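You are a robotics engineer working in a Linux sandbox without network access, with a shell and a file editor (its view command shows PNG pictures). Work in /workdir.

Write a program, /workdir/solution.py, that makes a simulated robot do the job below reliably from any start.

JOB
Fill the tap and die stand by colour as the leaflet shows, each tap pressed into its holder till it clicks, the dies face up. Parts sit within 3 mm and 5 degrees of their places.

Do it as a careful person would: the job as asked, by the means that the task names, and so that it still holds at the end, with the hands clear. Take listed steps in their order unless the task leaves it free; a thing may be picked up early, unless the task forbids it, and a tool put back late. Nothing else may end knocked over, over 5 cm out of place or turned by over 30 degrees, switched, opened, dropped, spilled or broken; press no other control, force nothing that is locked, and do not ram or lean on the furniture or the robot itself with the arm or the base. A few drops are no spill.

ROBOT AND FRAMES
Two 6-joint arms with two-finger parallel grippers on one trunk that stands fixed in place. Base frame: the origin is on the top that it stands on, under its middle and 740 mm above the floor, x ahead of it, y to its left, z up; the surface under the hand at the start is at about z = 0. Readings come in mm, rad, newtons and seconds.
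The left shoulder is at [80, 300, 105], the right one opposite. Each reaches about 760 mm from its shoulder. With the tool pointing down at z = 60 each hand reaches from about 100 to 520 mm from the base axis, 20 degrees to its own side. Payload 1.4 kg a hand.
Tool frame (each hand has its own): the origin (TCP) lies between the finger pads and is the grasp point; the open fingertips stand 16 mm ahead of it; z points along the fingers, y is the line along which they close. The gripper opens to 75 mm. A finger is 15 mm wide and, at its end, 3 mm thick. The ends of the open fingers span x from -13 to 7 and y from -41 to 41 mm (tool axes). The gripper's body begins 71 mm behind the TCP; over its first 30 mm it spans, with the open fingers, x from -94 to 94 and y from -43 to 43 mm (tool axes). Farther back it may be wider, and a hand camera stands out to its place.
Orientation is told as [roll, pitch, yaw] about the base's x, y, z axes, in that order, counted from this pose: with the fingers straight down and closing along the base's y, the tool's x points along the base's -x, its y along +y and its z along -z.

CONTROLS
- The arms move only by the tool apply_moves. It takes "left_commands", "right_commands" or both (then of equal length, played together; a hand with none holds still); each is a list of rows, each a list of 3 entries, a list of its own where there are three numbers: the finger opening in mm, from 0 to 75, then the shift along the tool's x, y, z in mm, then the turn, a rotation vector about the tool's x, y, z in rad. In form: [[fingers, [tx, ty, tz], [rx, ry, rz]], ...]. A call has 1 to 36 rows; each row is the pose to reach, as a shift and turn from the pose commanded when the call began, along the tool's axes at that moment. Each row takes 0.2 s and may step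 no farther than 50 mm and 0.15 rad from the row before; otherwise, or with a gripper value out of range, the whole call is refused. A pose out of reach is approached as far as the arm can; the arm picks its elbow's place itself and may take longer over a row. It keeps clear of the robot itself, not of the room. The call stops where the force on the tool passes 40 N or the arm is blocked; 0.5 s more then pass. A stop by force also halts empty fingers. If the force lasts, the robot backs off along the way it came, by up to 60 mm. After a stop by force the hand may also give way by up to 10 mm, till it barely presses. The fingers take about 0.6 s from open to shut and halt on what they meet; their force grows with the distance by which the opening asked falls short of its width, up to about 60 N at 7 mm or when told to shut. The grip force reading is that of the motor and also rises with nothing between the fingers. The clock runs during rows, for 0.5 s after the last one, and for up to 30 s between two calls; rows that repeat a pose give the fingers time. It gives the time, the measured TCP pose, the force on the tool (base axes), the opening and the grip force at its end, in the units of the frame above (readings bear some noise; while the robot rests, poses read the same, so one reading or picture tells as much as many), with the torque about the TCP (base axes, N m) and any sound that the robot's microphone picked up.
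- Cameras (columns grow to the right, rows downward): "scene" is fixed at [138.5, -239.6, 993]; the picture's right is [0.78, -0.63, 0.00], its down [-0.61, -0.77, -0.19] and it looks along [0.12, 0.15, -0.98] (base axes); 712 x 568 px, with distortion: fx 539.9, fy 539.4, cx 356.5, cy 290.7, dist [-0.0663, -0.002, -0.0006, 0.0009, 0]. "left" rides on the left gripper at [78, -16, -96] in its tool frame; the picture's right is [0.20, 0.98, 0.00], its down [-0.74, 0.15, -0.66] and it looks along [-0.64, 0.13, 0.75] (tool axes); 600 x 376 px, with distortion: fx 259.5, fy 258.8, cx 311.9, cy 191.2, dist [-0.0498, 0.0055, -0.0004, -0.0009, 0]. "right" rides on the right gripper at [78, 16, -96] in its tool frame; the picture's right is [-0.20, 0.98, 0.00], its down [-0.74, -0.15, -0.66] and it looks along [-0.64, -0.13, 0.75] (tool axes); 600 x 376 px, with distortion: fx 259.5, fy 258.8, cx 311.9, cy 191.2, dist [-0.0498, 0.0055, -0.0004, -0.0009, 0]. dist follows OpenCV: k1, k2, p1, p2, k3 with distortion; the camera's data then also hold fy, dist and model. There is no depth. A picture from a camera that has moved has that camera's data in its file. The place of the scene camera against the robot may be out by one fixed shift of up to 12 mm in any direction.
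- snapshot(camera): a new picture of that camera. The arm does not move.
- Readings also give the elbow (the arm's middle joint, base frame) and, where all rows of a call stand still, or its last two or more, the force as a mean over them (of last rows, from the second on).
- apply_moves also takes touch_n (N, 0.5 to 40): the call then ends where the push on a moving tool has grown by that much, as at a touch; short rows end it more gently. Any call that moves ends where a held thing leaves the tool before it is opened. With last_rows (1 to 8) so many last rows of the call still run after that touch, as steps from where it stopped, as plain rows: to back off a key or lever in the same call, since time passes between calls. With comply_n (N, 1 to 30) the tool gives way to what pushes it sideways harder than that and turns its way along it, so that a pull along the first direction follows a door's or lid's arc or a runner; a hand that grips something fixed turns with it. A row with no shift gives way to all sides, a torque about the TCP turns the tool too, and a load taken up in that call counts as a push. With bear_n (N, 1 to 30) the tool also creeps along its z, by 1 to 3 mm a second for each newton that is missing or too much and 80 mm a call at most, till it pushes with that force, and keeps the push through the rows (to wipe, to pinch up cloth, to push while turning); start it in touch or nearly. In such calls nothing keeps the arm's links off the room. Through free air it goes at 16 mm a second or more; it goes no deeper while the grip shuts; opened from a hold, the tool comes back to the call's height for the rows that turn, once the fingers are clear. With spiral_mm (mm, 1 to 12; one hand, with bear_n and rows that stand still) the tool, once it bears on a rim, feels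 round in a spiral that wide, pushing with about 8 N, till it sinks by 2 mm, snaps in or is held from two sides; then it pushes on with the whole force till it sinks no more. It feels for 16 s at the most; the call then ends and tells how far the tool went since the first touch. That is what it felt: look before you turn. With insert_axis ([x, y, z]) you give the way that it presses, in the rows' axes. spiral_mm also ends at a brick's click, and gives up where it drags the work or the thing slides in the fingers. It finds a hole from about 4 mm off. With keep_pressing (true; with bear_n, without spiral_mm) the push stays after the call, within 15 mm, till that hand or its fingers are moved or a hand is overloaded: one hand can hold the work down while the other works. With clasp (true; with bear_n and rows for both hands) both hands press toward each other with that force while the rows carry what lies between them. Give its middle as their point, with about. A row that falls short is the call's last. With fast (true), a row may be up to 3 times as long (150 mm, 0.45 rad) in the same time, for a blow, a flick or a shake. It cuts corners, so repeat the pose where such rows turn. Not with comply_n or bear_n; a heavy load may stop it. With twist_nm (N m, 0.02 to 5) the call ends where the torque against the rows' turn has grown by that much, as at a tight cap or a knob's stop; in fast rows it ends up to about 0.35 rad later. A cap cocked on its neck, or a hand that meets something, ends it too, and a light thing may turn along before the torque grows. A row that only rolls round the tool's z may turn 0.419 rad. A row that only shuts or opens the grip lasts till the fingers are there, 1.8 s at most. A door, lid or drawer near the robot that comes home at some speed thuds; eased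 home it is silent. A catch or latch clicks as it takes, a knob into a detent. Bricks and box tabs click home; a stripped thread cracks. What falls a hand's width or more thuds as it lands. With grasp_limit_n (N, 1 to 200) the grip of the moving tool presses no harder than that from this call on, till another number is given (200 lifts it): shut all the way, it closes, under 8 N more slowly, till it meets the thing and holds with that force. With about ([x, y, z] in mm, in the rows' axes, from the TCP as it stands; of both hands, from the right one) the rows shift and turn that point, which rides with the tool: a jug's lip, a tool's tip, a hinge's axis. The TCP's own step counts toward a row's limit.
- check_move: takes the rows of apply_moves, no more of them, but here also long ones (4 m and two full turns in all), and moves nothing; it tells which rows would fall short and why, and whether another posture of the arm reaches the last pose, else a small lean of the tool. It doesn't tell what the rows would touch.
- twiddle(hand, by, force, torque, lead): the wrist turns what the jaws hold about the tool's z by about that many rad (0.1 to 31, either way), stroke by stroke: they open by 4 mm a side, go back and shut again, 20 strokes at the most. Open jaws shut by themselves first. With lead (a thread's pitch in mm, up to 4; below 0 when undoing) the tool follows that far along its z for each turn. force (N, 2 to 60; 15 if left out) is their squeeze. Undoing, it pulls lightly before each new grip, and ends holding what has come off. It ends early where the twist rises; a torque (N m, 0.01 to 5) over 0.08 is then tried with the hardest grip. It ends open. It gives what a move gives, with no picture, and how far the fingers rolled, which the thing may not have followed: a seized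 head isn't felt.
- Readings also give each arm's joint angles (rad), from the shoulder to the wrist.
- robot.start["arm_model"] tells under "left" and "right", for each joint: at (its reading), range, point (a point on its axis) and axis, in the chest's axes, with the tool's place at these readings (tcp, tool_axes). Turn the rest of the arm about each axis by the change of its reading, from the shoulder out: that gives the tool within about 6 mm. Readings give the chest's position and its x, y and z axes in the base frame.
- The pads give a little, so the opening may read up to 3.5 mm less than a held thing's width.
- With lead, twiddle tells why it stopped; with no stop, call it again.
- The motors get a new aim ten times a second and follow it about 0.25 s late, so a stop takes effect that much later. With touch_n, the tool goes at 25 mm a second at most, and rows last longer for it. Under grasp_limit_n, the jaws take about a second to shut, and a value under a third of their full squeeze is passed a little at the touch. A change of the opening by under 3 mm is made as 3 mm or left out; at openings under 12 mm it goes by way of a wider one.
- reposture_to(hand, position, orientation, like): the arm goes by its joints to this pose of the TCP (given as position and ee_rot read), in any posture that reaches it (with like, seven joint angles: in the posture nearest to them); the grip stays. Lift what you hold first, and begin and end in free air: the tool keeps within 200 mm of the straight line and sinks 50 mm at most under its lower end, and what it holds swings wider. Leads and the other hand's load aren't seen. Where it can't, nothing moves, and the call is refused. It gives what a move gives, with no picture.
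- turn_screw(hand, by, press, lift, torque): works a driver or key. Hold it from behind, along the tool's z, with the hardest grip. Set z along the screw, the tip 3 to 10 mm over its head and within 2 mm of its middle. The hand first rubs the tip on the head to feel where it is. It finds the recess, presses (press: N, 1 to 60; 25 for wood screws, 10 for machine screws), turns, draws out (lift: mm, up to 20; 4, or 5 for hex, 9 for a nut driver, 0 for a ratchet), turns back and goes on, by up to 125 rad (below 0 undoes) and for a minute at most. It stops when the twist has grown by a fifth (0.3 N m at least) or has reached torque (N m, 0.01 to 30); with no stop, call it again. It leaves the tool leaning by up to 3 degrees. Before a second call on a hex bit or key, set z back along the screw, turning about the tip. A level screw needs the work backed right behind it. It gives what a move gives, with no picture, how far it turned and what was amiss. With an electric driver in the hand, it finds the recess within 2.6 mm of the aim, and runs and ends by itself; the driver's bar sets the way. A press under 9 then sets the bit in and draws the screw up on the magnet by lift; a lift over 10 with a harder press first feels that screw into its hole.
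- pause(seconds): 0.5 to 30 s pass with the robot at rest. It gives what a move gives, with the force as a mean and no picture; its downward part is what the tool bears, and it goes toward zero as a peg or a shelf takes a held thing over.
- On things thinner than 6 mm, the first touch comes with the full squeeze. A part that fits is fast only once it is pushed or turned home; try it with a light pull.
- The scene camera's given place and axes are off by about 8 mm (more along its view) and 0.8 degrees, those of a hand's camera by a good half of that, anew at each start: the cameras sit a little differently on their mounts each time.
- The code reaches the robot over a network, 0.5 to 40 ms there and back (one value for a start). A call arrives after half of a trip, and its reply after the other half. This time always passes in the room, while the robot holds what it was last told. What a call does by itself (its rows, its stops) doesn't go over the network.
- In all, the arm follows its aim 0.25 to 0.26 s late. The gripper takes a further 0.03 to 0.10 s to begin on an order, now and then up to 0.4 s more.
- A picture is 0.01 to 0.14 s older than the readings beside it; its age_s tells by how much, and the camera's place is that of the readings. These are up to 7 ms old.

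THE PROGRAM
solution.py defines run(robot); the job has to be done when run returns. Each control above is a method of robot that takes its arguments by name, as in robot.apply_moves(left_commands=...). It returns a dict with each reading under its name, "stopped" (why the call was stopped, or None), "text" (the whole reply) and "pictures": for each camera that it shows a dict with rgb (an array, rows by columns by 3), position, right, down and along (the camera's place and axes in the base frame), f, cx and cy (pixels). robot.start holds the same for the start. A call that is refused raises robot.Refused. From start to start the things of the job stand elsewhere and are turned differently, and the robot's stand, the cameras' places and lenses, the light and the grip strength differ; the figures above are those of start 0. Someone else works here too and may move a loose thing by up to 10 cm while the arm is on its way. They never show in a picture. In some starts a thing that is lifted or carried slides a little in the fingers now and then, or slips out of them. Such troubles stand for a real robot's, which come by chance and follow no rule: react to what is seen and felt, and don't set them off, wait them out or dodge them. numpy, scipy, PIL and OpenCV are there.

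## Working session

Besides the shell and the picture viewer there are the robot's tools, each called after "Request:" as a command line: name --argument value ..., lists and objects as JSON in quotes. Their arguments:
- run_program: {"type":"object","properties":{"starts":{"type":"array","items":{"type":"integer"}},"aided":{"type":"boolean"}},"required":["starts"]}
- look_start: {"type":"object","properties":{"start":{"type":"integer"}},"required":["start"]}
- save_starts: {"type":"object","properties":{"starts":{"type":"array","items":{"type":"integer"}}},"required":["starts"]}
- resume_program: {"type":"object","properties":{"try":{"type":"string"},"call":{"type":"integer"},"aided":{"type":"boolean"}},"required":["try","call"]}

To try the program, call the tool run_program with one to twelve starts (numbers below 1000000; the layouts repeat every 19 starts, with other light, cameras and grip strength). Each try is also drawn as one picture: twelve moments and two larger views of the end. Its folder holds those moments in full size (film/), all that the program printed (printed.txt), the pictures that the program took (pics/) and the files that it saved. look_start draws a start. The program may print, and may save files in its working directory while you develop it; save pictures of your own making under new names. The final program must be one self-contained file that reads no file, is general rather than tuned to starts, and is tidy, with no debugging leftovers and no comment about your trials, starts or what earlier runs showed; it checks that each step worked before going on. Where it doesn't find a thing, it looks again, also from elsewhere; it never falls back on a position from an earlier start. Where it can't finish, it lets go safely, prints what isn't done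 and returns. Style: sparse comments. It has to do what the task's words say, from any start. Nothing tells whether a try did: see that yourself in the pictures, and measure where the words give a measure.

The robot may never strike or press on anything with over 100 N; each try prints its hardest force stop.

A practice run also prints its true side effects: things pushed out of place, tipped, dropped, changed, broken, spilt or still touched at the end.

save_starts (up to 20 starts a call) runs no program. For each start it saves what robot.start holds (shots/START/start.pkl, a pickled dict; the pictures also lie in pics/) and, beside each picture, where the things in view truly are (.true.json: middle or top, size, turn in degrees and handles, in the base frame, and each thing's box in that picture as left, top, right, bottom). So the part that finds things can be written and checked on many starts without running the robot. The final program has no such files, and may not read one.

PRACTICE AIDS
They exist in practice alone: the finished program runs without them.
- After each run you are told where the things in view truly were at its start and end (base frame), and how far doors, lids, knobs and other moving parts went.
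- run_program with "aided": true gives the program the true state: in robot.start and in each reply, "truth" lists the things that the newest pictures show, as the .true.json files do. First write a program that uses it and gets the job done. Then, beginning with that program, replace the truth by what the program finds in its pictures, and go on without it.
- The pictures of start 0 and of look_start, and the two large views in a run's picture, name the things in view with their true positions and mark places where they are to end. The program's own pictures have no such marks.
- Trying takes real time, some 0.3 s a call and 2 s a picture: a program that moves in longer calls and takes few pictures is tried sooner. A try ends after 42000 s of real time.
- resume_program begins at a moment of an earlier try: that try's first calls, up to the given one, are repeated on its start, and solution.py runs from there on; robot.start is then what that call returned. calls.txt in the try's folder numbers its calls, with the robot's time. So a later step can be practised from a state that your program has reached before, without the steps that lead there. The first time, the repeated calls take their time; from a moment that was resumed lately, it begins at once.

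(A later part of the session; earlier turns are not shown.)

View /workdir/tmp/a.png

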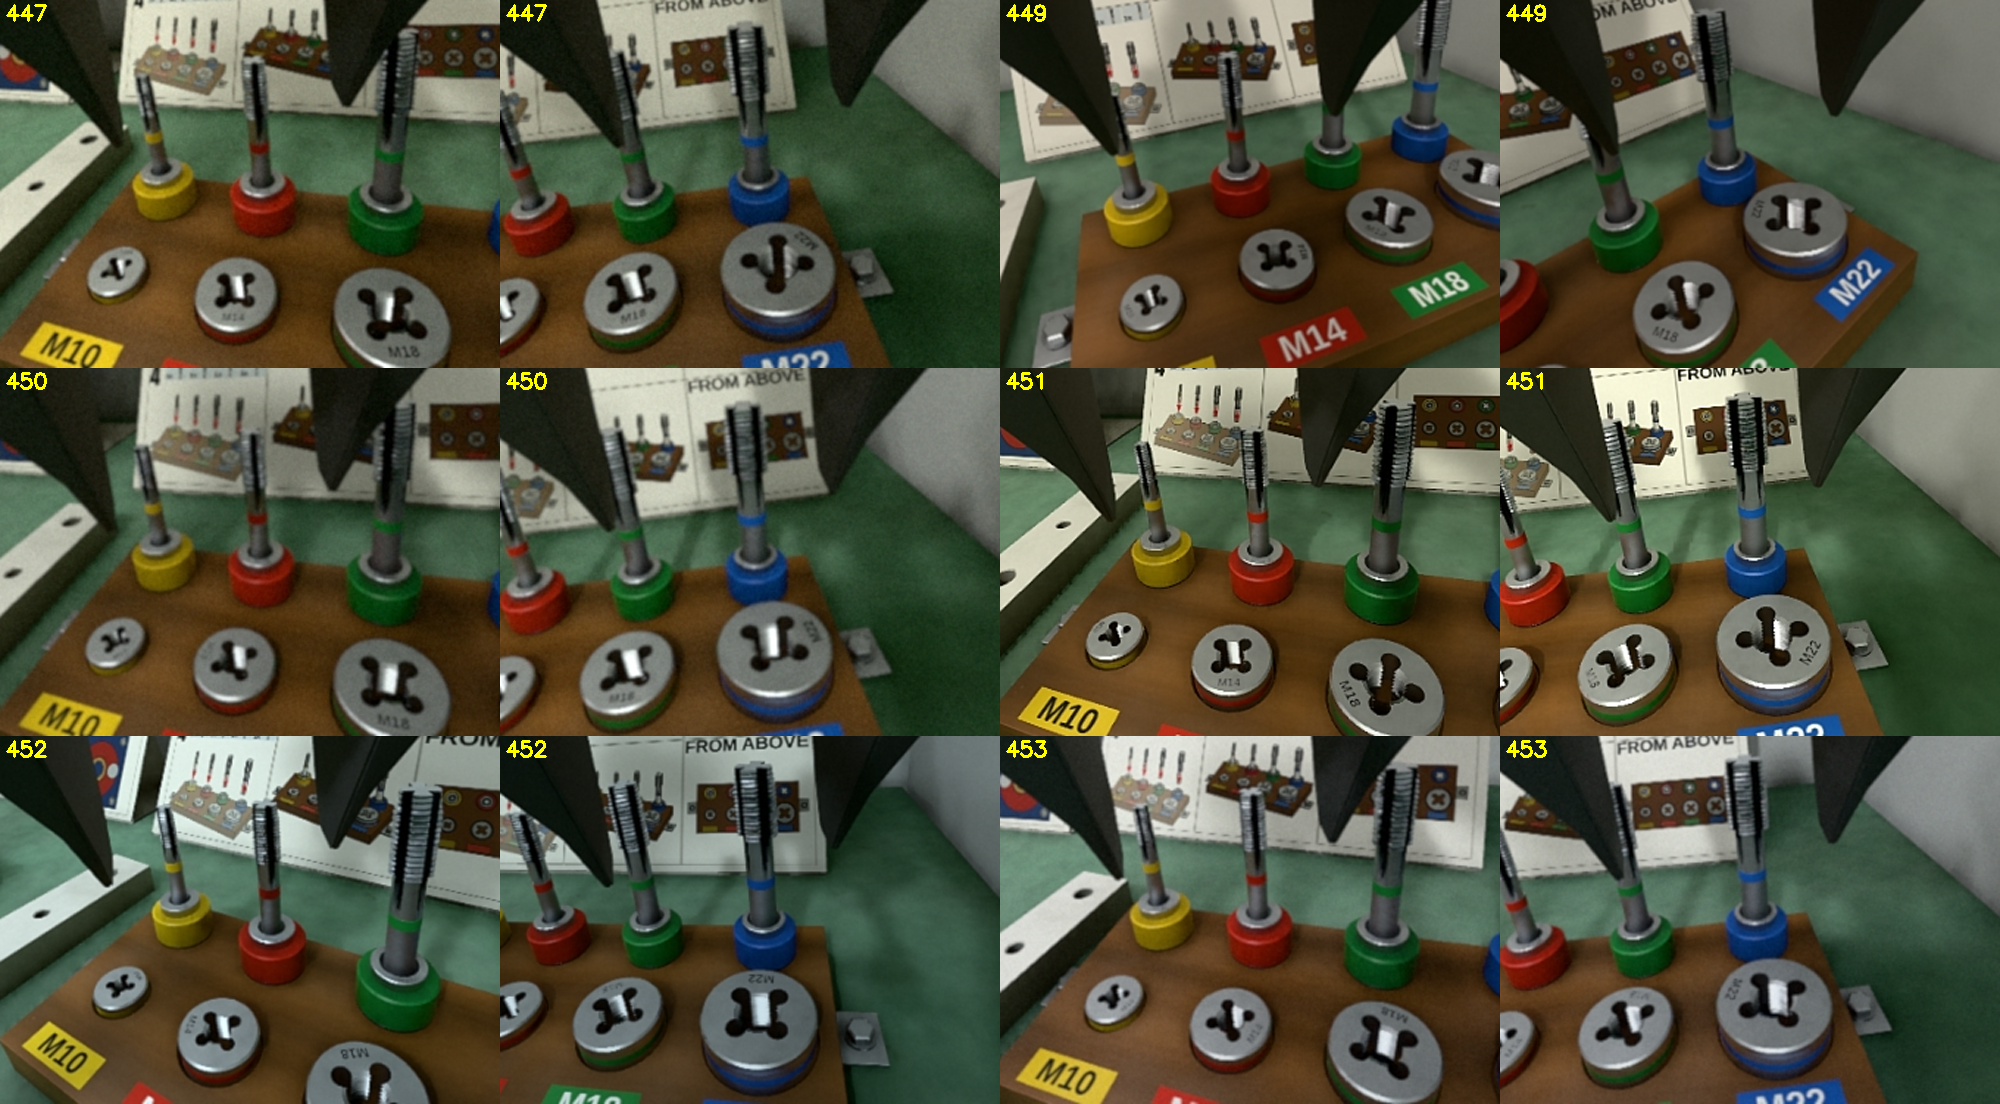

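View /workdir/tmp/b.png

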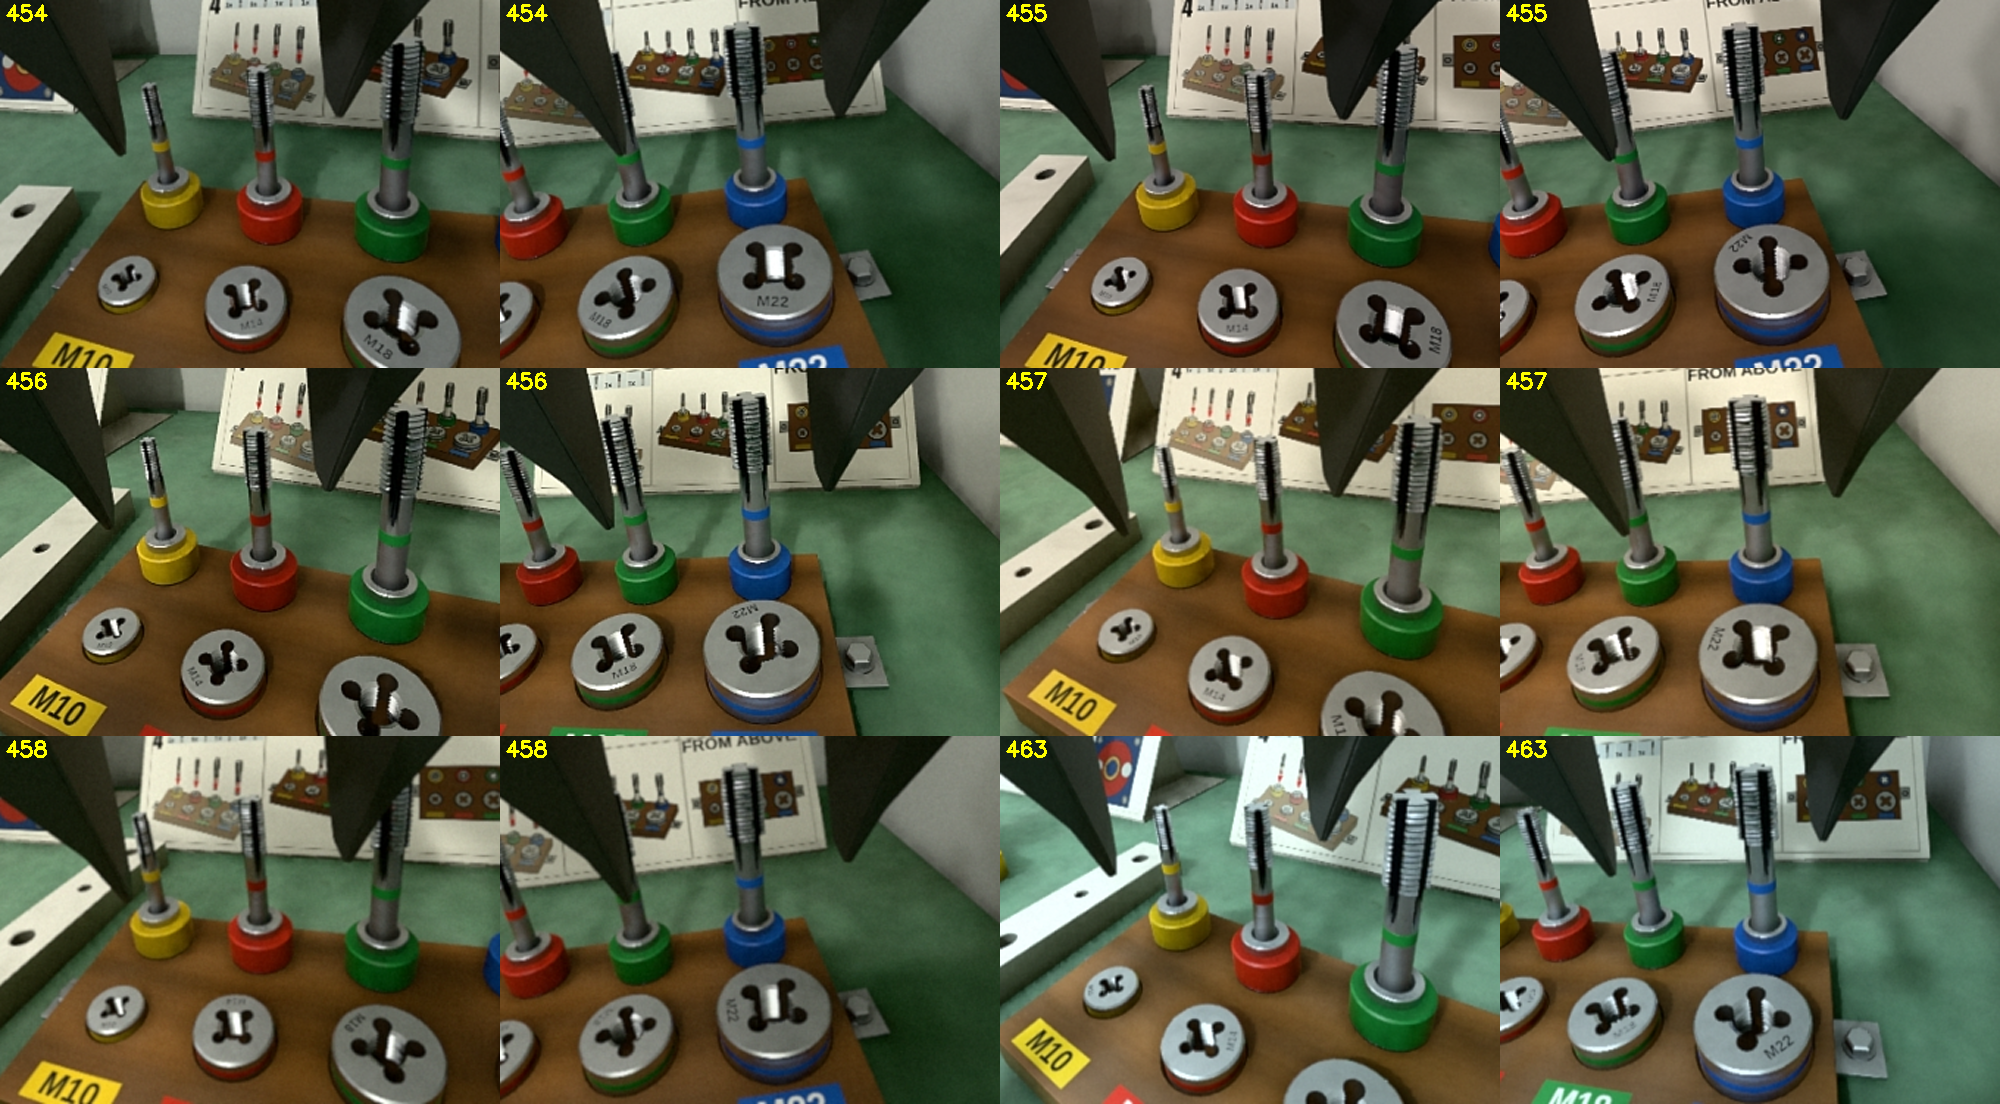

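View /workdir/runs/041_start463/film.png

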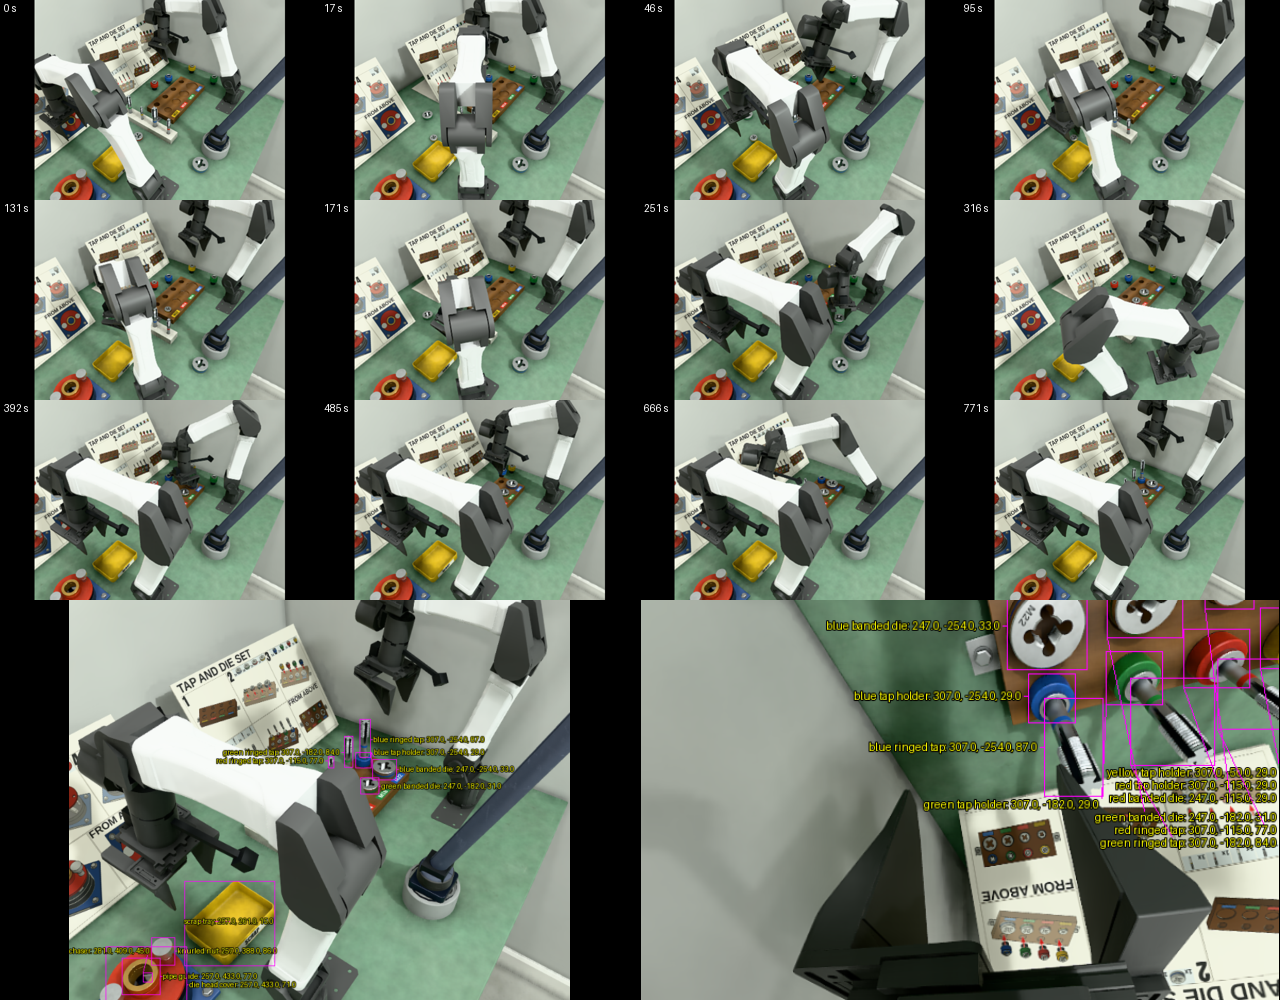

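```bash
cd /workdir && export OMP_NUM_THREADS=1 OPENBLAS_NUM_THREADS=1; python3 - <<'EOF'
import cv2,glob,os,numpy as np
ds=sorted(glob.glob('/workdir/runs/041_*'))
C=[(118,272),(152,304),(116,278),(115,272),(120,252),(114,266),(127,282),(120,282),(112,265),(125,264),(116,277),(112,254)]
ims=[]
for d,c in zip(ds,C):
    f=sorted(glob.glob(d+'/pics/*.png'),key=lambda f:int(os.path.basename(f).split('_')[0]))[-2]
    x,y=int(130+c[0]*0.68),int(126+c[1]*0.68)
    im=np.ascontiguousarray(cv2.imread(f)[::-1,::-1][y-26:y+26,x-28:x+28]).astype(np.float32)
    im=cv2.resize(im,None,fx=6,fy=6,interpolation=cv2.INTER_CUBIC); hi=np.percentile(im,90)
    im=np.clip((im/hi-0.45)*400,0,255).astype(np.uint8)
    cv2.putText(im,d[-3:],(5,20),0,0.7,(0,255,255),2); ims.append(im)
cv2.imwrite('/workdir/tmp/b.png',np.vstack([np.hstack(ims[i:i+4]) for i in range(0,12,4)]))
EOF
for s in 450 452 453 456; do echo $s $(ls runs/041_start$s/pics | grep png | sed 's/_left.png/L/;s/_right.png/R/;s/_scene.png/S/' | tail -n +28 | tr '\n' ' '); done; cat dev/pp.py; sed -n '/^class Job/,/    def work/p' solution.py
```

```text
450 052L 055L 060L 063L 067L 072L 079L 084R 086R 093R 095R 099R 105R 108R 115R 119L 121L 125L 127L 131L 142R 144R 148L 149S 152R 155R 157R 161R 164R 167R 169R 172R 178R 182R 188R 191R 193R 195R 197R 202R 207R 213R 216R 218R 220R 222R 225R 230R 233R 242R 244R 246R 250R 252R 255R 260R 266R 272R 281R 285R 287R 290R 292R 295R 301R 305R 315R 317R 319R 324R 326R 329R 336R 338R 347R 349R 351R 355R 357R 361R 362L 368R 369L 384R 386R 388R 390R 392R 397R 398L 403R 404L 410R 411L 427R 429R 431R 436R 438R 443R 444L 451R 452L 456R 457L 460R 461L 477R 479R 481R 483R 485R 489R 490L 493R 494L 501R 502L 515R 517R 519R
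452 053L 055L 057L 060L 064L 072L 078L 085L 092L 094L 097L 100L 103L 109L 112L 119L 122L 124L 127L 129L 133L 144R 146R 148R 151R 154R 157R 159R 163R 165R 170R 172R 174R 176R 179R 181R 183R 191L 194L 200L 203L 205L 210L 221R 223R 227R 229R 232R 234R 238R 241R 247R 249R 251R 253R 258R 260R 262R 264R 271R 282R 287R 289R 291R 293R 299R 310L 312L 314L 316L 319L 333L 335L 338L 340L 343L 354L 356L 361L 363L 366L 376R 378R 382R 384R 386R 388R 391R 394R 397R 406R 408R 410R 413R 415R 418R 422R 431R 434R 436R 438R 440R 443R 447R 451R 460R 462R 464R 467R 469R 472R 475R 477R 486R 490L 492L 494L 496L 500L 501R 506L 507R 513L 514R 520L 521R 536L 539R 541R 545R 547R 551R 552L 558R 559L 564R 565L 573R 574L 580R 581L 596R 598R 600R 603R 605R 609R 610L 616R 617L 620R 621L 634R 636R 638R 641R 643R 647R 648L 654R 655L 672R 674R 676R 679R 681R 685R 687R 690R 696R 703R 705R 707R
453 052L 054L 059L 061L 065L 073L 079L 085L 091L 095R 098R 103R 105R 110R 115R 122R 128R 131R 133R 138R 141R 144R 146R 149R 156R 158R 164R 168R 170R 172R 174R 180R 184R 186R 193R 197R 199R 201R 203R 207R 211R 213R 223R 225R 227R 234R 236R 239R 245R 252R 255R 260R 268R 273R 280R 282R 289R 292R 299R 302R 310R 315R 321R 324R 332R 335R 342R 349R 357R 361R 370R 377R 379R 387R 390R 393R 396R 403R 405R 408R 414R 421R 424R 431R 434R 438R 446R 451R 458R 465R 468R 479R 482R 486R 496R 505R 507R 509R 511R 514R 522R 528R 534R 541R 550R 554R 556R 561R 563R 567R 569R 571R 573R 577R 579R 581R 583R 586R 592R 595R 604R 607R 609R 613R 615R 618R 623R 632R 634R 636R 638R 641R 645R 646L 652R 653L 657R 658L 665R 666L 682R 684R 686R 688R 690R 694R 695L 700R 701L 706R 707L 721R 723R 725R 729R 731R 735R 736L 741R 742L 759R 761R 763R 767R 770R 772R 776R 777L 783R 784L 799R 801R 803R
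456 054L 057L 059L 061L 066L 071L 078L 085L 092L 095L 097L 099L 101L 105L 115R 117R 119R 122R 125R 133R 135R 141R 144R 146R 149R 151R 156R 158R 164R 168L 170L 172L 174L 178L 190R 192R 195R 197R 200R 204R 206R 213R 216R 218R 220R 222R 226R 231R 241R 244R 246R 249R 251R 254R 257R 259R 269R 273R 275R 277R 279R 285R 287R 289R 291R 296R 298R 300R 302R 305R 310R 313R 323R 328R 330R 334R 339R 341R 344R 356L 358L 362L 364L 369L 371L 373L 375L 380L 382L 384L 392R 395L 397L 399L 401L 406L 408L 410L 413L 415L 418L 430R 432R 434R 436R 440R 442R 444R 446R 449R 451R 454R 456R 459R 463R 472R 474R 476R 478R 480R 485R 486L 490R 491L 494R 495L 514R 516R 518R 520R 523R 527R 528L 535R 536L 540R 541L 555R 557R 560R 562R 564R 568R 569L 574R 575L 581R 582L 597R 600R 602R 604R 606R 610R 611L 615R 616L 618R 619L 634R 636R 639R
import sys,cv2,glob,numpy as np
# scale cols run n n n ...
sc,cols,run=float(sys.argv[1]),int(sys.argv[2]),sys.argv[3]
ims=[]
for n in sys.argv[4:]:
    f=glob.glob('/workdir/runs/%s/pics/%03d_*.png'%(run,int(n)))[0]
    im=cv2.imread(f)
    if 'scene' in f: im=cv2.resize(im,(471,376)); im=np.pad(im,((0,0),(0,129),(0,0)))
    else: im=np.ascontiguousarray(im[::-1,::-1])
    cv2.putText(im,f.split('/')[-1][:-4],(5,20),0,0.7,(0,255,255),2); ims.append(cv2.resize(im,None,fx=sc,fy=sc,interpolation=cv2.INTER_AREA))
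while len(ims)%cols: ims.append(ims[0]*0)
cv2.imwrite('/workdir/tmp/a.png',np.vstack([np.hstack(ims[i:i+cols]) for i in range(0,len(ims),cols)]))
class Job:
    # Aims at a seat, ahead of and beside the camera's view, to be tried in turn.
    OFFSETS = ((0, 0), (0, 0), (-1.5, 0), (1.5, 0), (0, 1.5), (0, -1.5), (-3, 0), (3, 0))
    SIDES = (40, 25, 55, 10), (-40, -25, -55, -10), (0, 12, -12)

    def __init__(self, robot):
        self.bench = Bench(robot)
        self.planner = Planner(self.bench)
        self.arm = self.held = self.witness = None
        self.done, self.clicked, self.fallen = set(), set(), set()
        self.troubles, self.aims = {}, dict.fromkeys(self.bench.shapes, 0)

    def other(self, arm):
        return self.bench.arms[arm is self.bench.arms[0]]

    def travel(self, arm, T):
        goal = arm.chain.ik(T)
        corners = None if goal is None else self.planner.route(arm, goal, arm.gap, self.held if arm is self.arm else None)
        if corners is None:
            raise Snag("no clear way")
        arm.run(corners)

    def park(self, arm):
        if norm(arm.parking[:3, 3] - arm.T[:3, 3]) > 30:
            with contextlib.suppress(Snag):
                self.travel(arm, arm.parking)

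    def visit(self, arm, poses):
        """Takes an empty hand to the first of some poses that it can get to."""
        for T in itertools.islice(poses, 3):
            corners = self.planner.route(arm, arm.chain.ik(T), 75)
            if corners is not None:
                arm.opening = 75
                arm.run(corners)
                return True
        return False

    # ------------------------------------------------------------ seeing

    def spot(self, arm, shape, reach):
        """The fit of a part round its known place in a new picture; the place follows it."""
        bench = self.bench
        view, T = bench.look(arm), bench.things[shape].T
        fit = bench.match(view, shape, T, reach, bench.leeway(shape, T))
        if bench.sure(fit) and norm(fit.T[:2, 3] - T[:2, 3]) > 5:
            bench.things[shape] = Thing(shape, shifted(fit.T, UP * (T[2, 3] - fit.T[2, 3])))
        return fit

    def glance(self, point, turns=(0, 20, -20, 45, -45), distances=(270, 330), far_arm=False):
        """A picture of a point from above, as a list that is empty where no hand gets to see it."""
        arms = sorted(self.bench.arms, key=lambda arm: norm(point[:2] - arm.chain.base))[far_arm:]
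        usual, cramped = ((65, 55, 75, 45), distances, turns), ((75, 90, 105), (200, 160), np.multiply(turns, 2))
        for options, arm in [(usual, arm) for arm in arms] + [(cramped, arms[0])]:
            self.park(self.other(arm))
            if self.visit(arm, self.planner.vantages(arm, point, *options)):
                return [self.bench.look(arm)]
        return []

    def search(self, shape):
        """Looks for a part round the place where it was last, then over the whole bench; any sign of it gets a closer look."""
        bench, views, checked = self.bench, [], []
        near = bench.last_seen.get(shape, bench.stand.T[:3, 3]) * (1, 1, 0)
        grid = np.mgrid[90:600:160, -600:450:170, 0:1].reshape(3, -1).T.astype(float)
        points = sorted(grid[bench.ground.near_bare(grid)], key=lambda p: norm(p - near))
        for i, (point, far_arm) in enumerate([(near, False), (near, True)] + [(p, far) for far in (False, True) for p in points]):
            new = self.glance(point, far_arm=far_arm) + ([bench.picture()] if i % 4 == 1 else [])
            views = (views + new)[-3:]
            merit, T = bench.locate(views, shape) if new else (0, None)
            if merit > 0.12 and sum(norm(T[:2, 3] - p) < 15 for p in checked) < 2:
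                mark = at(T, UP * shape.mark)
                close = [view for turns in self.SIDES for view in self.glance(mark, turns, (200, 250, 310))]
                if close:
                    checked.append(T[:2, 3])
                    merit, T = bench.locate(close, shape, T)
                # Right beside an arm's base there may be no closer look to be had.
                if merit > 0.2 and (close or any(norm(mark[:2] - arm.chain.base) < 170 for arm in bench.arms)):
                    self.note(shape, bench.rested(close or views, shape, T), close + views)
                    return True
        return False

    def note(self, shape, T, views):
        """Takes in where a lost part is: it may be in its place after all, or have moved along with the rack."""
        bench = self.bench
        T = shape.turned_over(T) if isinstance(shape, Die) and T[2, 2] < 0 else T
        bench.things[shape] = thing = Thing(shape, T)
        if upright(T) and norm((T - bench.home(shape))[:3, 3]) < 2.5 and (shape in self.clicked or not isinstance(shape, Tap)):
            self.verify(views[0].source, shape)
        elif upright(T) and isinstance(shape, Tap) and not bench.on_stand(T[:3, 3]):
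            loose = [tap for tap in bench.shapes[8:] if tap in bench.things and not bench.on_stand(bench.things[tap].T[:3, 3])]
            bench.find_rack(views, loose)
        bench.things.setdefault(shape, thing)

    def read_face(self, die):
        """Notes which way up a die lies after a fall: only its face is engraved."""
        bench, T, marks = self.bench, self.bench.things[die].T, []
        T = T if upright(T) else die.turned_over(T)
        for turns in self.SIDES:
            for view in self.glance(at(T, UP * die.height), turns, (180, 220, 270)):
                fit = bench.match(view, die, T, 8, bench.leeway(die, T))
                if bench.sure(fit) and fit.shown > 0.7:
                    marks.append(die.lettering(view, fit.T))
        if marks and np.mean(marks, 0).max() > 0.045:
            self.fallen.discard(die)
            bench.things[die] = Thing(die, T)
        elif marks:
            self.done.discard(die)
            bench.things[die] = Thing(die, die.turned_over(T))

    def in_hand(self, view, level=False):
        """The held part's pose; it can only shift and turn in the plane of the pads."""
        arm, (shape, held) = self.arm, self.held
        G = arm.T @ pose(None, PAD)

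        def fit(T, shift, turn):
            S = np.kron(np.eye(2), T[:3, :3].T) @ rigid_sensitivity(G, T[:3, 3])
            # A holder's black stub is left out, as it merges with the hole behind it.
            sleeve = [(Plinth, T @ flat(0, 0, -8))] * isinstance(shape, Holder)
            return Fit(view, shape, T, S @ np.diag(np.square([0.01, turn, 0.01, shift, 0.5, shift])) @ S.T, sleeve, (4, 3, 2))

        best = stayed = fit(arm.T @ held, 0.8, 0.012)
        if stayed.support < 0.87:
            # A tap's turn hardly shows from here; it is left to the other hand's camera.
            turns, spread = ((0,), 0.025) if level or isinstance(shape, Tap) else ((0, 0.12, -0.12, 0.25, -0.25, 0.4, -0.4), 0.08)
            turned = (G @ pose(rot([0, turn, 0])) @ inv(G) @ arm.T @ held for turn in turns)
            shifts = disc(12, 1.0)[:, [0, 2, 1]] @ G[:3, :3].T
            slid = max((fit(best_shift(view, shape, T, shifts), 3, spread) for T in turned), key=lambda f: f.count * f.support)
            gain = 1.0 if slid.support > max(0.8, stayed.support + 0.08) else 1.15 if slid.support > 0.68 else 1.7
            if slid.count > gain * stayed.count + 3 and self.bench.sure(slid):
                best = slid
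        if best is not stayed:
            self.held = shape, inv(arm.T) @ best.T
        return inv(arm.T) @ best.T if self.bench.sure(best) else held

    def sight_seat(self):
        """From one picture: the middle of the seat's rim, and the held part's pose."""
        bench, arm, shape = self.bench, self.arm, self.held[0]
        view = bench.look(arm, self.held)
        held = self.in_hand(view)
        carried = [(shape, arm.T @ held)]
        fit = bench.match(view, bench.stand.shape, bench.stand.T, 0, [0.005] * 3 + [2, 2, 1.5], bench.others(None) + carried)
        stand = fit.T if fit.support > 0.6 and fit.count > 15 else bench.stand.T
        rim = at(stand, shape.place + UP * shape.depth)
        if isinstance(shape, Tap):
            holder = bench.shapes[4 + shape.colour]
            seat = stand @ flat(*holder.place)
            fit = bench.match(view, holder, seat, 0, (0.01, 0.01, 0.01, 0.8, 0.8, 0.4), bench.others(holder) + carried)
            seat = fit.T if bench.sure(fit) else seat
            rim = at(seat, UP * holder.height)
            if self.witness:
                held = self.second_sight(holder, seat, held, view.eye)
        return rim, held

    def second_sight(self, holder, seat, held, eye):
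        """The other hand's camera tells what the carrying hand's cannot: how far away the tap is from it, and how it leans."""
        bench, shape, T = self.bench, self.held[0], self.arm.T @ held
        view = bench.picture(self.witness)
        fit = bench.match(view, holder, seat, 6, (0.003, 0.003, 0.003, 3, 3, 2), bench.others(holder) + [(shape, T)])
        if fit.support < 0.45 or fit.count < 15:
            return held
        view.T = shifted(view.T, seat[:3, 3] - fit.T[:3, 3])
        ring, others = UP * shape.ring, bench.others(shape)
        ray, across = unit(at(T, ring) - eye), self.arm.T[:3, 1]

        def turned(turn):
            start = pose(rot(across * turn), at(T, ring)) @ shifted(T, -at(T, ring))
            axes = start[:3, :3].T @ np.c_[ray, across]
            S = np.c_[np.r_[0, 0, 0, 3 * axes[:, 0]], 0.02 * np.r_[axes[:, 1], cross(ring, axes[:, 1])]]
            start = best_shift(view, shape, start, np.linspace(-9, 9, 19)[:, None] * ray, others)
            fit = Fit(view, shape, start, S @ S.T + np.diag(np.square([0.002] * 3 + [0.1, 0.1, 0.6])), others, (3, 2, 2))
            return fit.support - 0.06 * bool(turn) - 0.1 * abs(turn), fit

        fit = max(map(turned, [0] + [s * turn for turn in np.arange(0.08, 0.4, 0.04) for s in (1, -1)]), key=lambda f: f[0])[1]
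        if fit.support < 0.5 or fit.count < 10:
            return held
        shift = ray * ((at(fit.T, ring) - at(T, ring)) @ ray)
        self.held = shape, inv(self.arm.T) @ shifted(fit.T, at(T, ring) + shift - at(fit.T, ring))
        return self.held[1]

    def seated(self, view, shape):
        """Whether a picture shows a part in its place; None where it cannot tell."""
        bench = self.bench
        fit = bench.match(view, bench.stand.shape, bench.stand.T, 0, [0.005] * 3 + [2, 2, 1.5])
        home = (fit.T if fit.support > 0.6 and fit.count > 15 else bench.stand.T) @ flat(*shape.place)
        lean = 0.05 if isinstance(shape, Die) else 0.015
        fit = bench.match(view, shape, home, 3, (lean, lean, 0.005, 1.5, 1.5, 1.5))
        aside, tilt = norm(cross(fit.T[:3, 3] - home[:3, 3], unit(view.eye - home[:3, 3]))), angle(fit.T[:3, 2], home[:3, 2])
        if fit.shown < 0.3:
            return None
        return bool(fit.support > 0.45 and aside < (3 if isinstance(shape, Tap) else 2.2) and tilt < 3.2)

    def verify(self, arm, shape):
        """Whether a part sits in its place; a doubtful picture is outvoted by two others."""
        votes = [self.seated(self.bench.look(arm), shape)]
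        for turns in ((0, 20, -20), (45, -45, 30, -30, 0)):
            if votes == [True] or votes.count(False) == 2:
                break
            middle = at(self.bench.home(shape), UP * shape.height / 2)
            if self.visit(arm, self.planner.vantages(arm, middle, (45, 55, 38), (180, 220, 270), turns)):
                votes.append(self.seated(self.bench.look(arm), shape))
        if votes.count(True) > votes.count(False):
            self.done.add(shape)
            self.bench.things[shape] = Thing(shape, self.bench.home(shape))
        else:
            self.done.discard(shape)
            self.bench.forget(shape)

    def inspect(self):
        """Looks the filled stand over, and goes close to any part that does not show in its place."""
        bench, unseen = self.bench, set(self.done)
        arm = min(bench.arms, key=lambda arm: norm(bench.stand.T[:2, 3] - arm.chain.base))
        self.park(self.other(arm))
        for y in (70, -70):
            if self.visit(arm, self.planner.vantages(arm, at(bench.stand.T, (20, y, 40)), (42, 50, 58), (230, 270, 310))):
                view = bench.look(arm)
                unseen = {shape for shape in unseen if not self.seated(view, shape)}
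        for shape in sorted(unseen, key=bench.shapes.index):
            self.verify(arm, shape)

    # ------------------------------------------------------------ handling

    def pick(self, shape, move):
        bench, arm = self.bench, move.arm
        self.park(self.other(arm))
        arm.opening = opening(shape, move.held)
        try:
            self.travel(arm, backed(move.grasp, Planner.APPROACH))
        except Snag:
            self.planner.failed.append(move.grasp)
            raise
        fit = self.spot(arm, shape, 20)
        off = norm((move.grasp @ move.held - fit.T)[:2, 3])
        # A faint fit will do where it bears out the known place.
        seen = bench.sure(fit) or off < 4 and fit.support > 0.3 and fit.count > 12
        if not seen:
            bench.forget(shape)
            self.planner.failed.append(move.grasp)
        if not seen or off > 8:
            raise Snag("the part is not where it was")
        try:
            T = self.close_on(shape, move, fit.T)
        except Snag:
            self.planner.failed.append(move.grasp)
            self.withdraw(arm, shape, move.held)
            raise
        # The fingers have centred the part and set it square.
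        held = inv(arm.T) @ T
        point, free = (UP * shape.height / 2, (0, 1, 0)) if endwise(held) else (at(inv(held), PAD) * UP, (1, 0, 1))
        R = turn_onto(held[:3, 2], held[:3, 2] * free) @ held[:3, :3]
        self.arm, self.held = arm, (shape, pose(R, at(held, point) * (1, 0, 1) - R @ point))
        bench.forget(shape)
        view = bench.look(arm, self.held)
        self.held = shape, self.in_hand(view, abs(T[2, 2]) > 0.99)
        arm.load, arm.clicked = (shape.weight, at(self.held[1], UP * shape.height / 2)), False
        arm.doubt = np.maximum(arm.doubt, 0.4)
        arm.slide(shifted(arm.T, UP * self.planner.lift(shape, T)), 8)

    def close_on(self, shape, move, T):
        """Brings the fingers round a part by sight and shuts them; gives the part's pose as last seen."""
        arm, planned = move.arm, move.grasp @ move.held

        def grasp():
            R = turn_onto(planned[:3, 2], T[:3, 2]) if lying(T) else np.eye(3)
            return shape.grasp(T, rot(UP * rotvec(R)[2]) @ move.grasp[:3, :3])

        for turn, back in enumerate((14, 0, 0, 0)):
            if turn < 2:
                arm.slide(backed(grasp(), back))
            if not back:
                arm.settle(PAD, at(grasp(), PAD), 1.6, 1.3)
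            fit = self.spot(arm, shape, 6)
            if fit.support < 0.2 < fit.shown:
                self.bench.forget(shape)
                raise Snag("the part is not where it was")
            T = fit.T if self.bench.sure(fit) else T
            miss = at(grasp(), PAD) - at(arm.T, PAD)
            if not back and norm(miss[:2]) < 2.6 + 0.4 * turn and abs(miss[2]) < 1.6 + 0.4 * turn:
                break
        else:
            raise Snag("the fingers do not get round the part")
        if lying(T) and at(grasp(), PAD)[2] < 10:
            arm.dip(PAD, at(grasp(), PAD)[2] - 3)
        arm.grip(0)
        if not -4.5 - 2 * (shape.radius - shape.slim) * lying(T) < arm.gap - shape.span(move.held) < 2:
            raise Snag("the grasp missed")
        return T

    def withdraw(self, arm, shape, held):
        arm.follow([arm.q], free=False)
        arm.grip(opening(shape, held))
        arm.doubt = np.maximum(arm.doubt, 0.4)
        arm.slide(backed(arm.T, Planner.APPROACH))

    def put(self, target):
        """Carries the held part to a target and lets go; tells whether it should now be in its place."""
        bench, arm, shape, home = self.bench, self.arm, self.held[0], False

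        def placing():
            cost, G = self.planner.placing(arm, *self.held, target)
            if not np.isfinite(cost):
                raise Snag("no way to set the part down")
            return G

        self.travel(arm, shifted(placing(), UP * self.planner.lift(shape, target)))
        if bench.on_stand(target[:3, 3]):
            try:
                home = self.insert()
            except Snag:
                home = isinstance(shape, Tap) and arm.clicked
                if not home:
                    raise
        else:
            held = self.held[1]
            self.in_hand(bench.look(arm, self.held))
            if self.held[1] is not held:
                self.travel(arm, shifted(placing(), UP * Planner.HOVER))
            foot = self.held[1][:3, 3]
            arm.slide(shifted(arm.T, target[:3, 3] + 6 * UP - at(arm.T, foot)))
            for z in (2, 6):
                arm.dip(foot, target[2, 3] - z)
            target = shifted(target, (at(arm.T, foot) - target[:3, 3]) * (1, 1, 0))
        held, self.held, arm.load = self.held[1], None, None
        self.clicked = self.clicked | {shape} if arm.clicked else self.clicked - {shape}
        bench.things[shape] = Thing(shape, target)
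        self.withdraw(arm, shape, held)
        return home

    def levelled(self, held, p):
        """The tool's pose, turned as little as need be, that holds the part upright with its foot at p."""
        R = turn_onto(self.arm.T[:3, :3] @ held[:3, 2], UP) @ self.arm.T[:3, :3]
        return pose(R, p - R @ held[:3, 3])

    def align(self, offset):
        """Brings the part's foot just over its seat, by sight."""
        arm = self.arm
        for turn in range(6):
            rim, held = self.sight_seat()
            foot = held[:3, 3]
            along = arm.descent(foot)
            goal = rim + offset + 4.5 * along
            miss, tilt = goal - at(arm.T, foot), angle((arm.T @ held)[:3, 2], UP)
            aside = norm(miss - along * miss[2])
            if tilt > 6:
                raise Snag("the part has turned in the fingers")
            if aside < 0.6 + 0.2 * turn and abs(miss[2]) < 3.5 and tilt < 2.5:
                return rim, held
            if norm(miss) > 6 or tilt > 2:
                arm.slide(self.levelled(held, goal + UP))
            arm.settle(foot, goal, 0.5, 2.5, along)
        raise Snag("the part cannot be brought over its seat")

    def call_witness(self):
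        """Brings the other hand's camera to see the held tap from the side."""
        other, own = self.other(self.arm), unit((self.arm.T @ self.arm.mount)[:2, 2])
        poses = self.planner.vantages(other, self.bench.home(self.held[0])[:3, 3] + UP * 45, (38, 48, 30), (250, 300, 370, 450))
        if self.visit(other, (T for T in poses if abs(unit((T @ other.mount)[:2, 2]) @ own) < 0.8)):
            self.witness = other

    def dismiss_witness(self):
        self.witness = None
        self.park(self.other(self.arm))

    def insert(self):
        """Sets the held part into its seat; tells whether it is home, which a tap held aslant is not yet."""
        arm, shape = self.arm, self.held[0]
        ahead = unit((arm.T @ arm.mount)[:3, 2] * (1, 1, 0))
        for attempt in range(len(self.OFFSETS)):
            if isinstance(shape, Tap) and not self.witness:
                self.call_witness()
            forward, sideways = self.OFFSETS[self.aims[shape] % len(self.OFFSETS)]
            self.aims[shape] += 1
            rim, held = self.align((forward * ahead + sideways * cross(UP, ahead)) * (0.6 if isinstance(shape, Die) else 1))
            foot = held[:3, 3]
            if isinstance(shape, Die):
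                if self.nest(rim, held, attempt >= 2):
                    return True
            elif self.enter(rim, foot) and self.sink(rim, held):
                if isinstance(shape, Holder) or held[2, 2] > -0.8:
                    return isinstance(shape, Holder) or arm.clicked
                if self.click(foot):
                    return True
            arm.follow([arm.q], free=False)
            arm.slide(shifted(arm.T, UP * (rim[2] + 7 - at(arm.T, foot)[2])))
        raise Snag("the part does not go in")

    def nest(self, rim, held, anyway):
        """Lowers a die till it is felt to be in its pocket; where the fingertips would hide that, only till it touches."""
        arm, foot = self.arm, held[:3, 3]
        room = at(arm.T, PAD)[2] - toe(np.arctan2(-held[0, 2], -held[2, 2])) - at(arm.T, foot)[2]
        for z in (-5, -9, -12):
            arm.dip(foot, rim[2] + z)
            off = at(arm.T, foot) - rim
            if off[2] < 1 and (anyway or room < 3.2) or z < -5 and off[2] < -2.2:
                return True
            if norm(off[:2]) > 3.5:
                break
        return False

    def enter(self, rim, foot):
        """Lowers a holder or tap, and tells whether it went past the rim."""
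        arm = self.arm
        for z in (-5, -9, -12):
            arm.dip(foot, rim[2] + z)
            if z < -5 and at(arm.T, foot)[2] < rim[2] - 4.5:
                return True
        arm.press(foot, 0, 7)
        return at(arm.T, foot)[2] < rim[2] - 5.5

    def sink(self, rim, held):
        """Leads a holder or tap down its hole, and tells whether it got deep enough."""
        arm, foot = self.arm, held[:3, 3]
        self.dismiss_witness()
        for depth in (12, 19, 24, 24):
            arm.slide(self.levelled(held, rim - UP * depth), 4, free=False)
            if depth > 20 and at(arm.T, foot)[2] < rim[2] - 16:
                return True
        return arm.clicked

    def click(self, point):
        """Presses ever harder until the tap is heard to click."""
        arm, force = self.arm, 0
        while force < 36 and not arm.clicked:
            arm.press(point, force, max(force + 4.4, 10))
            force = max(force + 4.4, 10)
        if force:
            arm.press(point, force, 0)
        return arm.clicked

    # ------------------------------------------------------------ the order of work

    def lose(self):
        shape, held = self.held
        self.bench.last_seen[shape] = at(self.arm.T, held[:3, 3])
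        self.fallen.add(shape)
        self.held = self.witness = self.arm.load = None

    def recover(self):
        """Notes a part that has slipped out, or lifts a held one out of contact."""
        arm = self.arm
        if self.held and arm.gap < 3:
            self.lose()
        elif self.held:
            self.dismiss_witness()
            with contextlib.suppress(Snag):
                arm.slide(shifted(arm.T, UP * np.clip(70 - at(arm.T, self.held[1][:3, 3])[2], 0, 25)), 8)

    def abandon(self):
        """Lowers the held part straight down and lets go of it."""
        arm, (shape, held) = self.arm, self.held
        with contextlib.suppress(Snag):
            T = arm.T @ held
            arm.slide(shifted(arm.T, UP * min(Stand.height * self.bench.on_stand(T[:3, 3]) - shape.lowest(T), 0)), 6, free=False)
        self.lose()
        with contextlib.suppress(Snag):
            self.withdraw(arm, shape, held)

    def fill(self, shape, dearest):
        """Brings one part to its place in as many moves as it takes, unless the next move costs too much."""
        bench, move, target, snags = self.bench, None, None, 0
        for attempt in itertools.count():
            try:
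                if not self.held:
                    if shape not in bench.things and not self.search(shape):
                        return
                    if isinstance(shape, Die) and shape in self.fallen and not lying(bench.things[shape].T):
                        self.read_face(shape)
                    if shape in self.done or attempt > 12:
                        return
                    bench.explain()
                    move = self.planner.choose(shape)
                    if move.cost >= dearest:
                        return
                    target, snags = move.target, 0
                    self.pick(shape, move)
                elif snags > 2:
                    target = self.planner.spare(self.arm, *self.held) if snags < 5 else None
                if target is None:
                    self.planner.failed.append(move.grasp)
                    self.abandon()
                elif self.put(target):
                    self.verify(self.arm, shape)
            except Snag as snag:
                snags, self.troubles[shape] = snags + 1, f" ({snag})"
                self.recover()

    def work(self):
```

View /workdir/tmp/b.png

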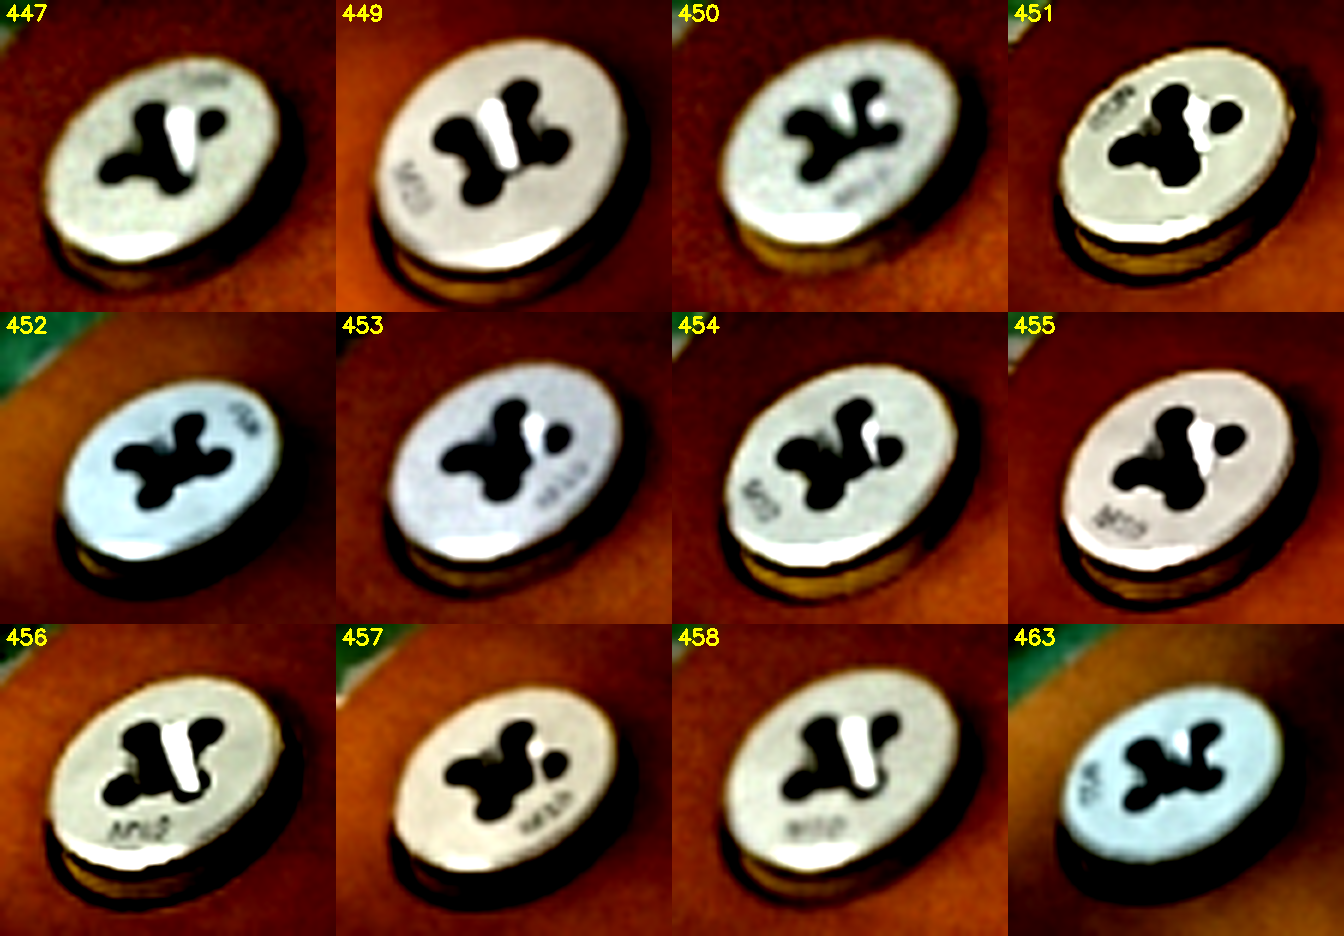

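```bash
cd /workdir && export OMP_NUM_THREADS=1 OPENBLAS_NUM_THREADS=1; python3 dev/pp.py 0.62 4 041_start450 119 127 131 142 144 148 149 152 155 161 169 172 && cp tmp/a.png tmp/c.png; python3 dev/pp.py 0.62 5 041_start453 234 245 260 280 299 321 342 361 379 393 405 424 446 468 496 507 514 541 554 563 && cp tmp/a.png tmp/d.png; python3 dev/pp.py 0.62 5 041_start452 94 103 119 154 159 170 191 221 241 258 287 293 314 338 361 388 415 443 486 500 536 551 654 672 690
```

```text
(no output)
```

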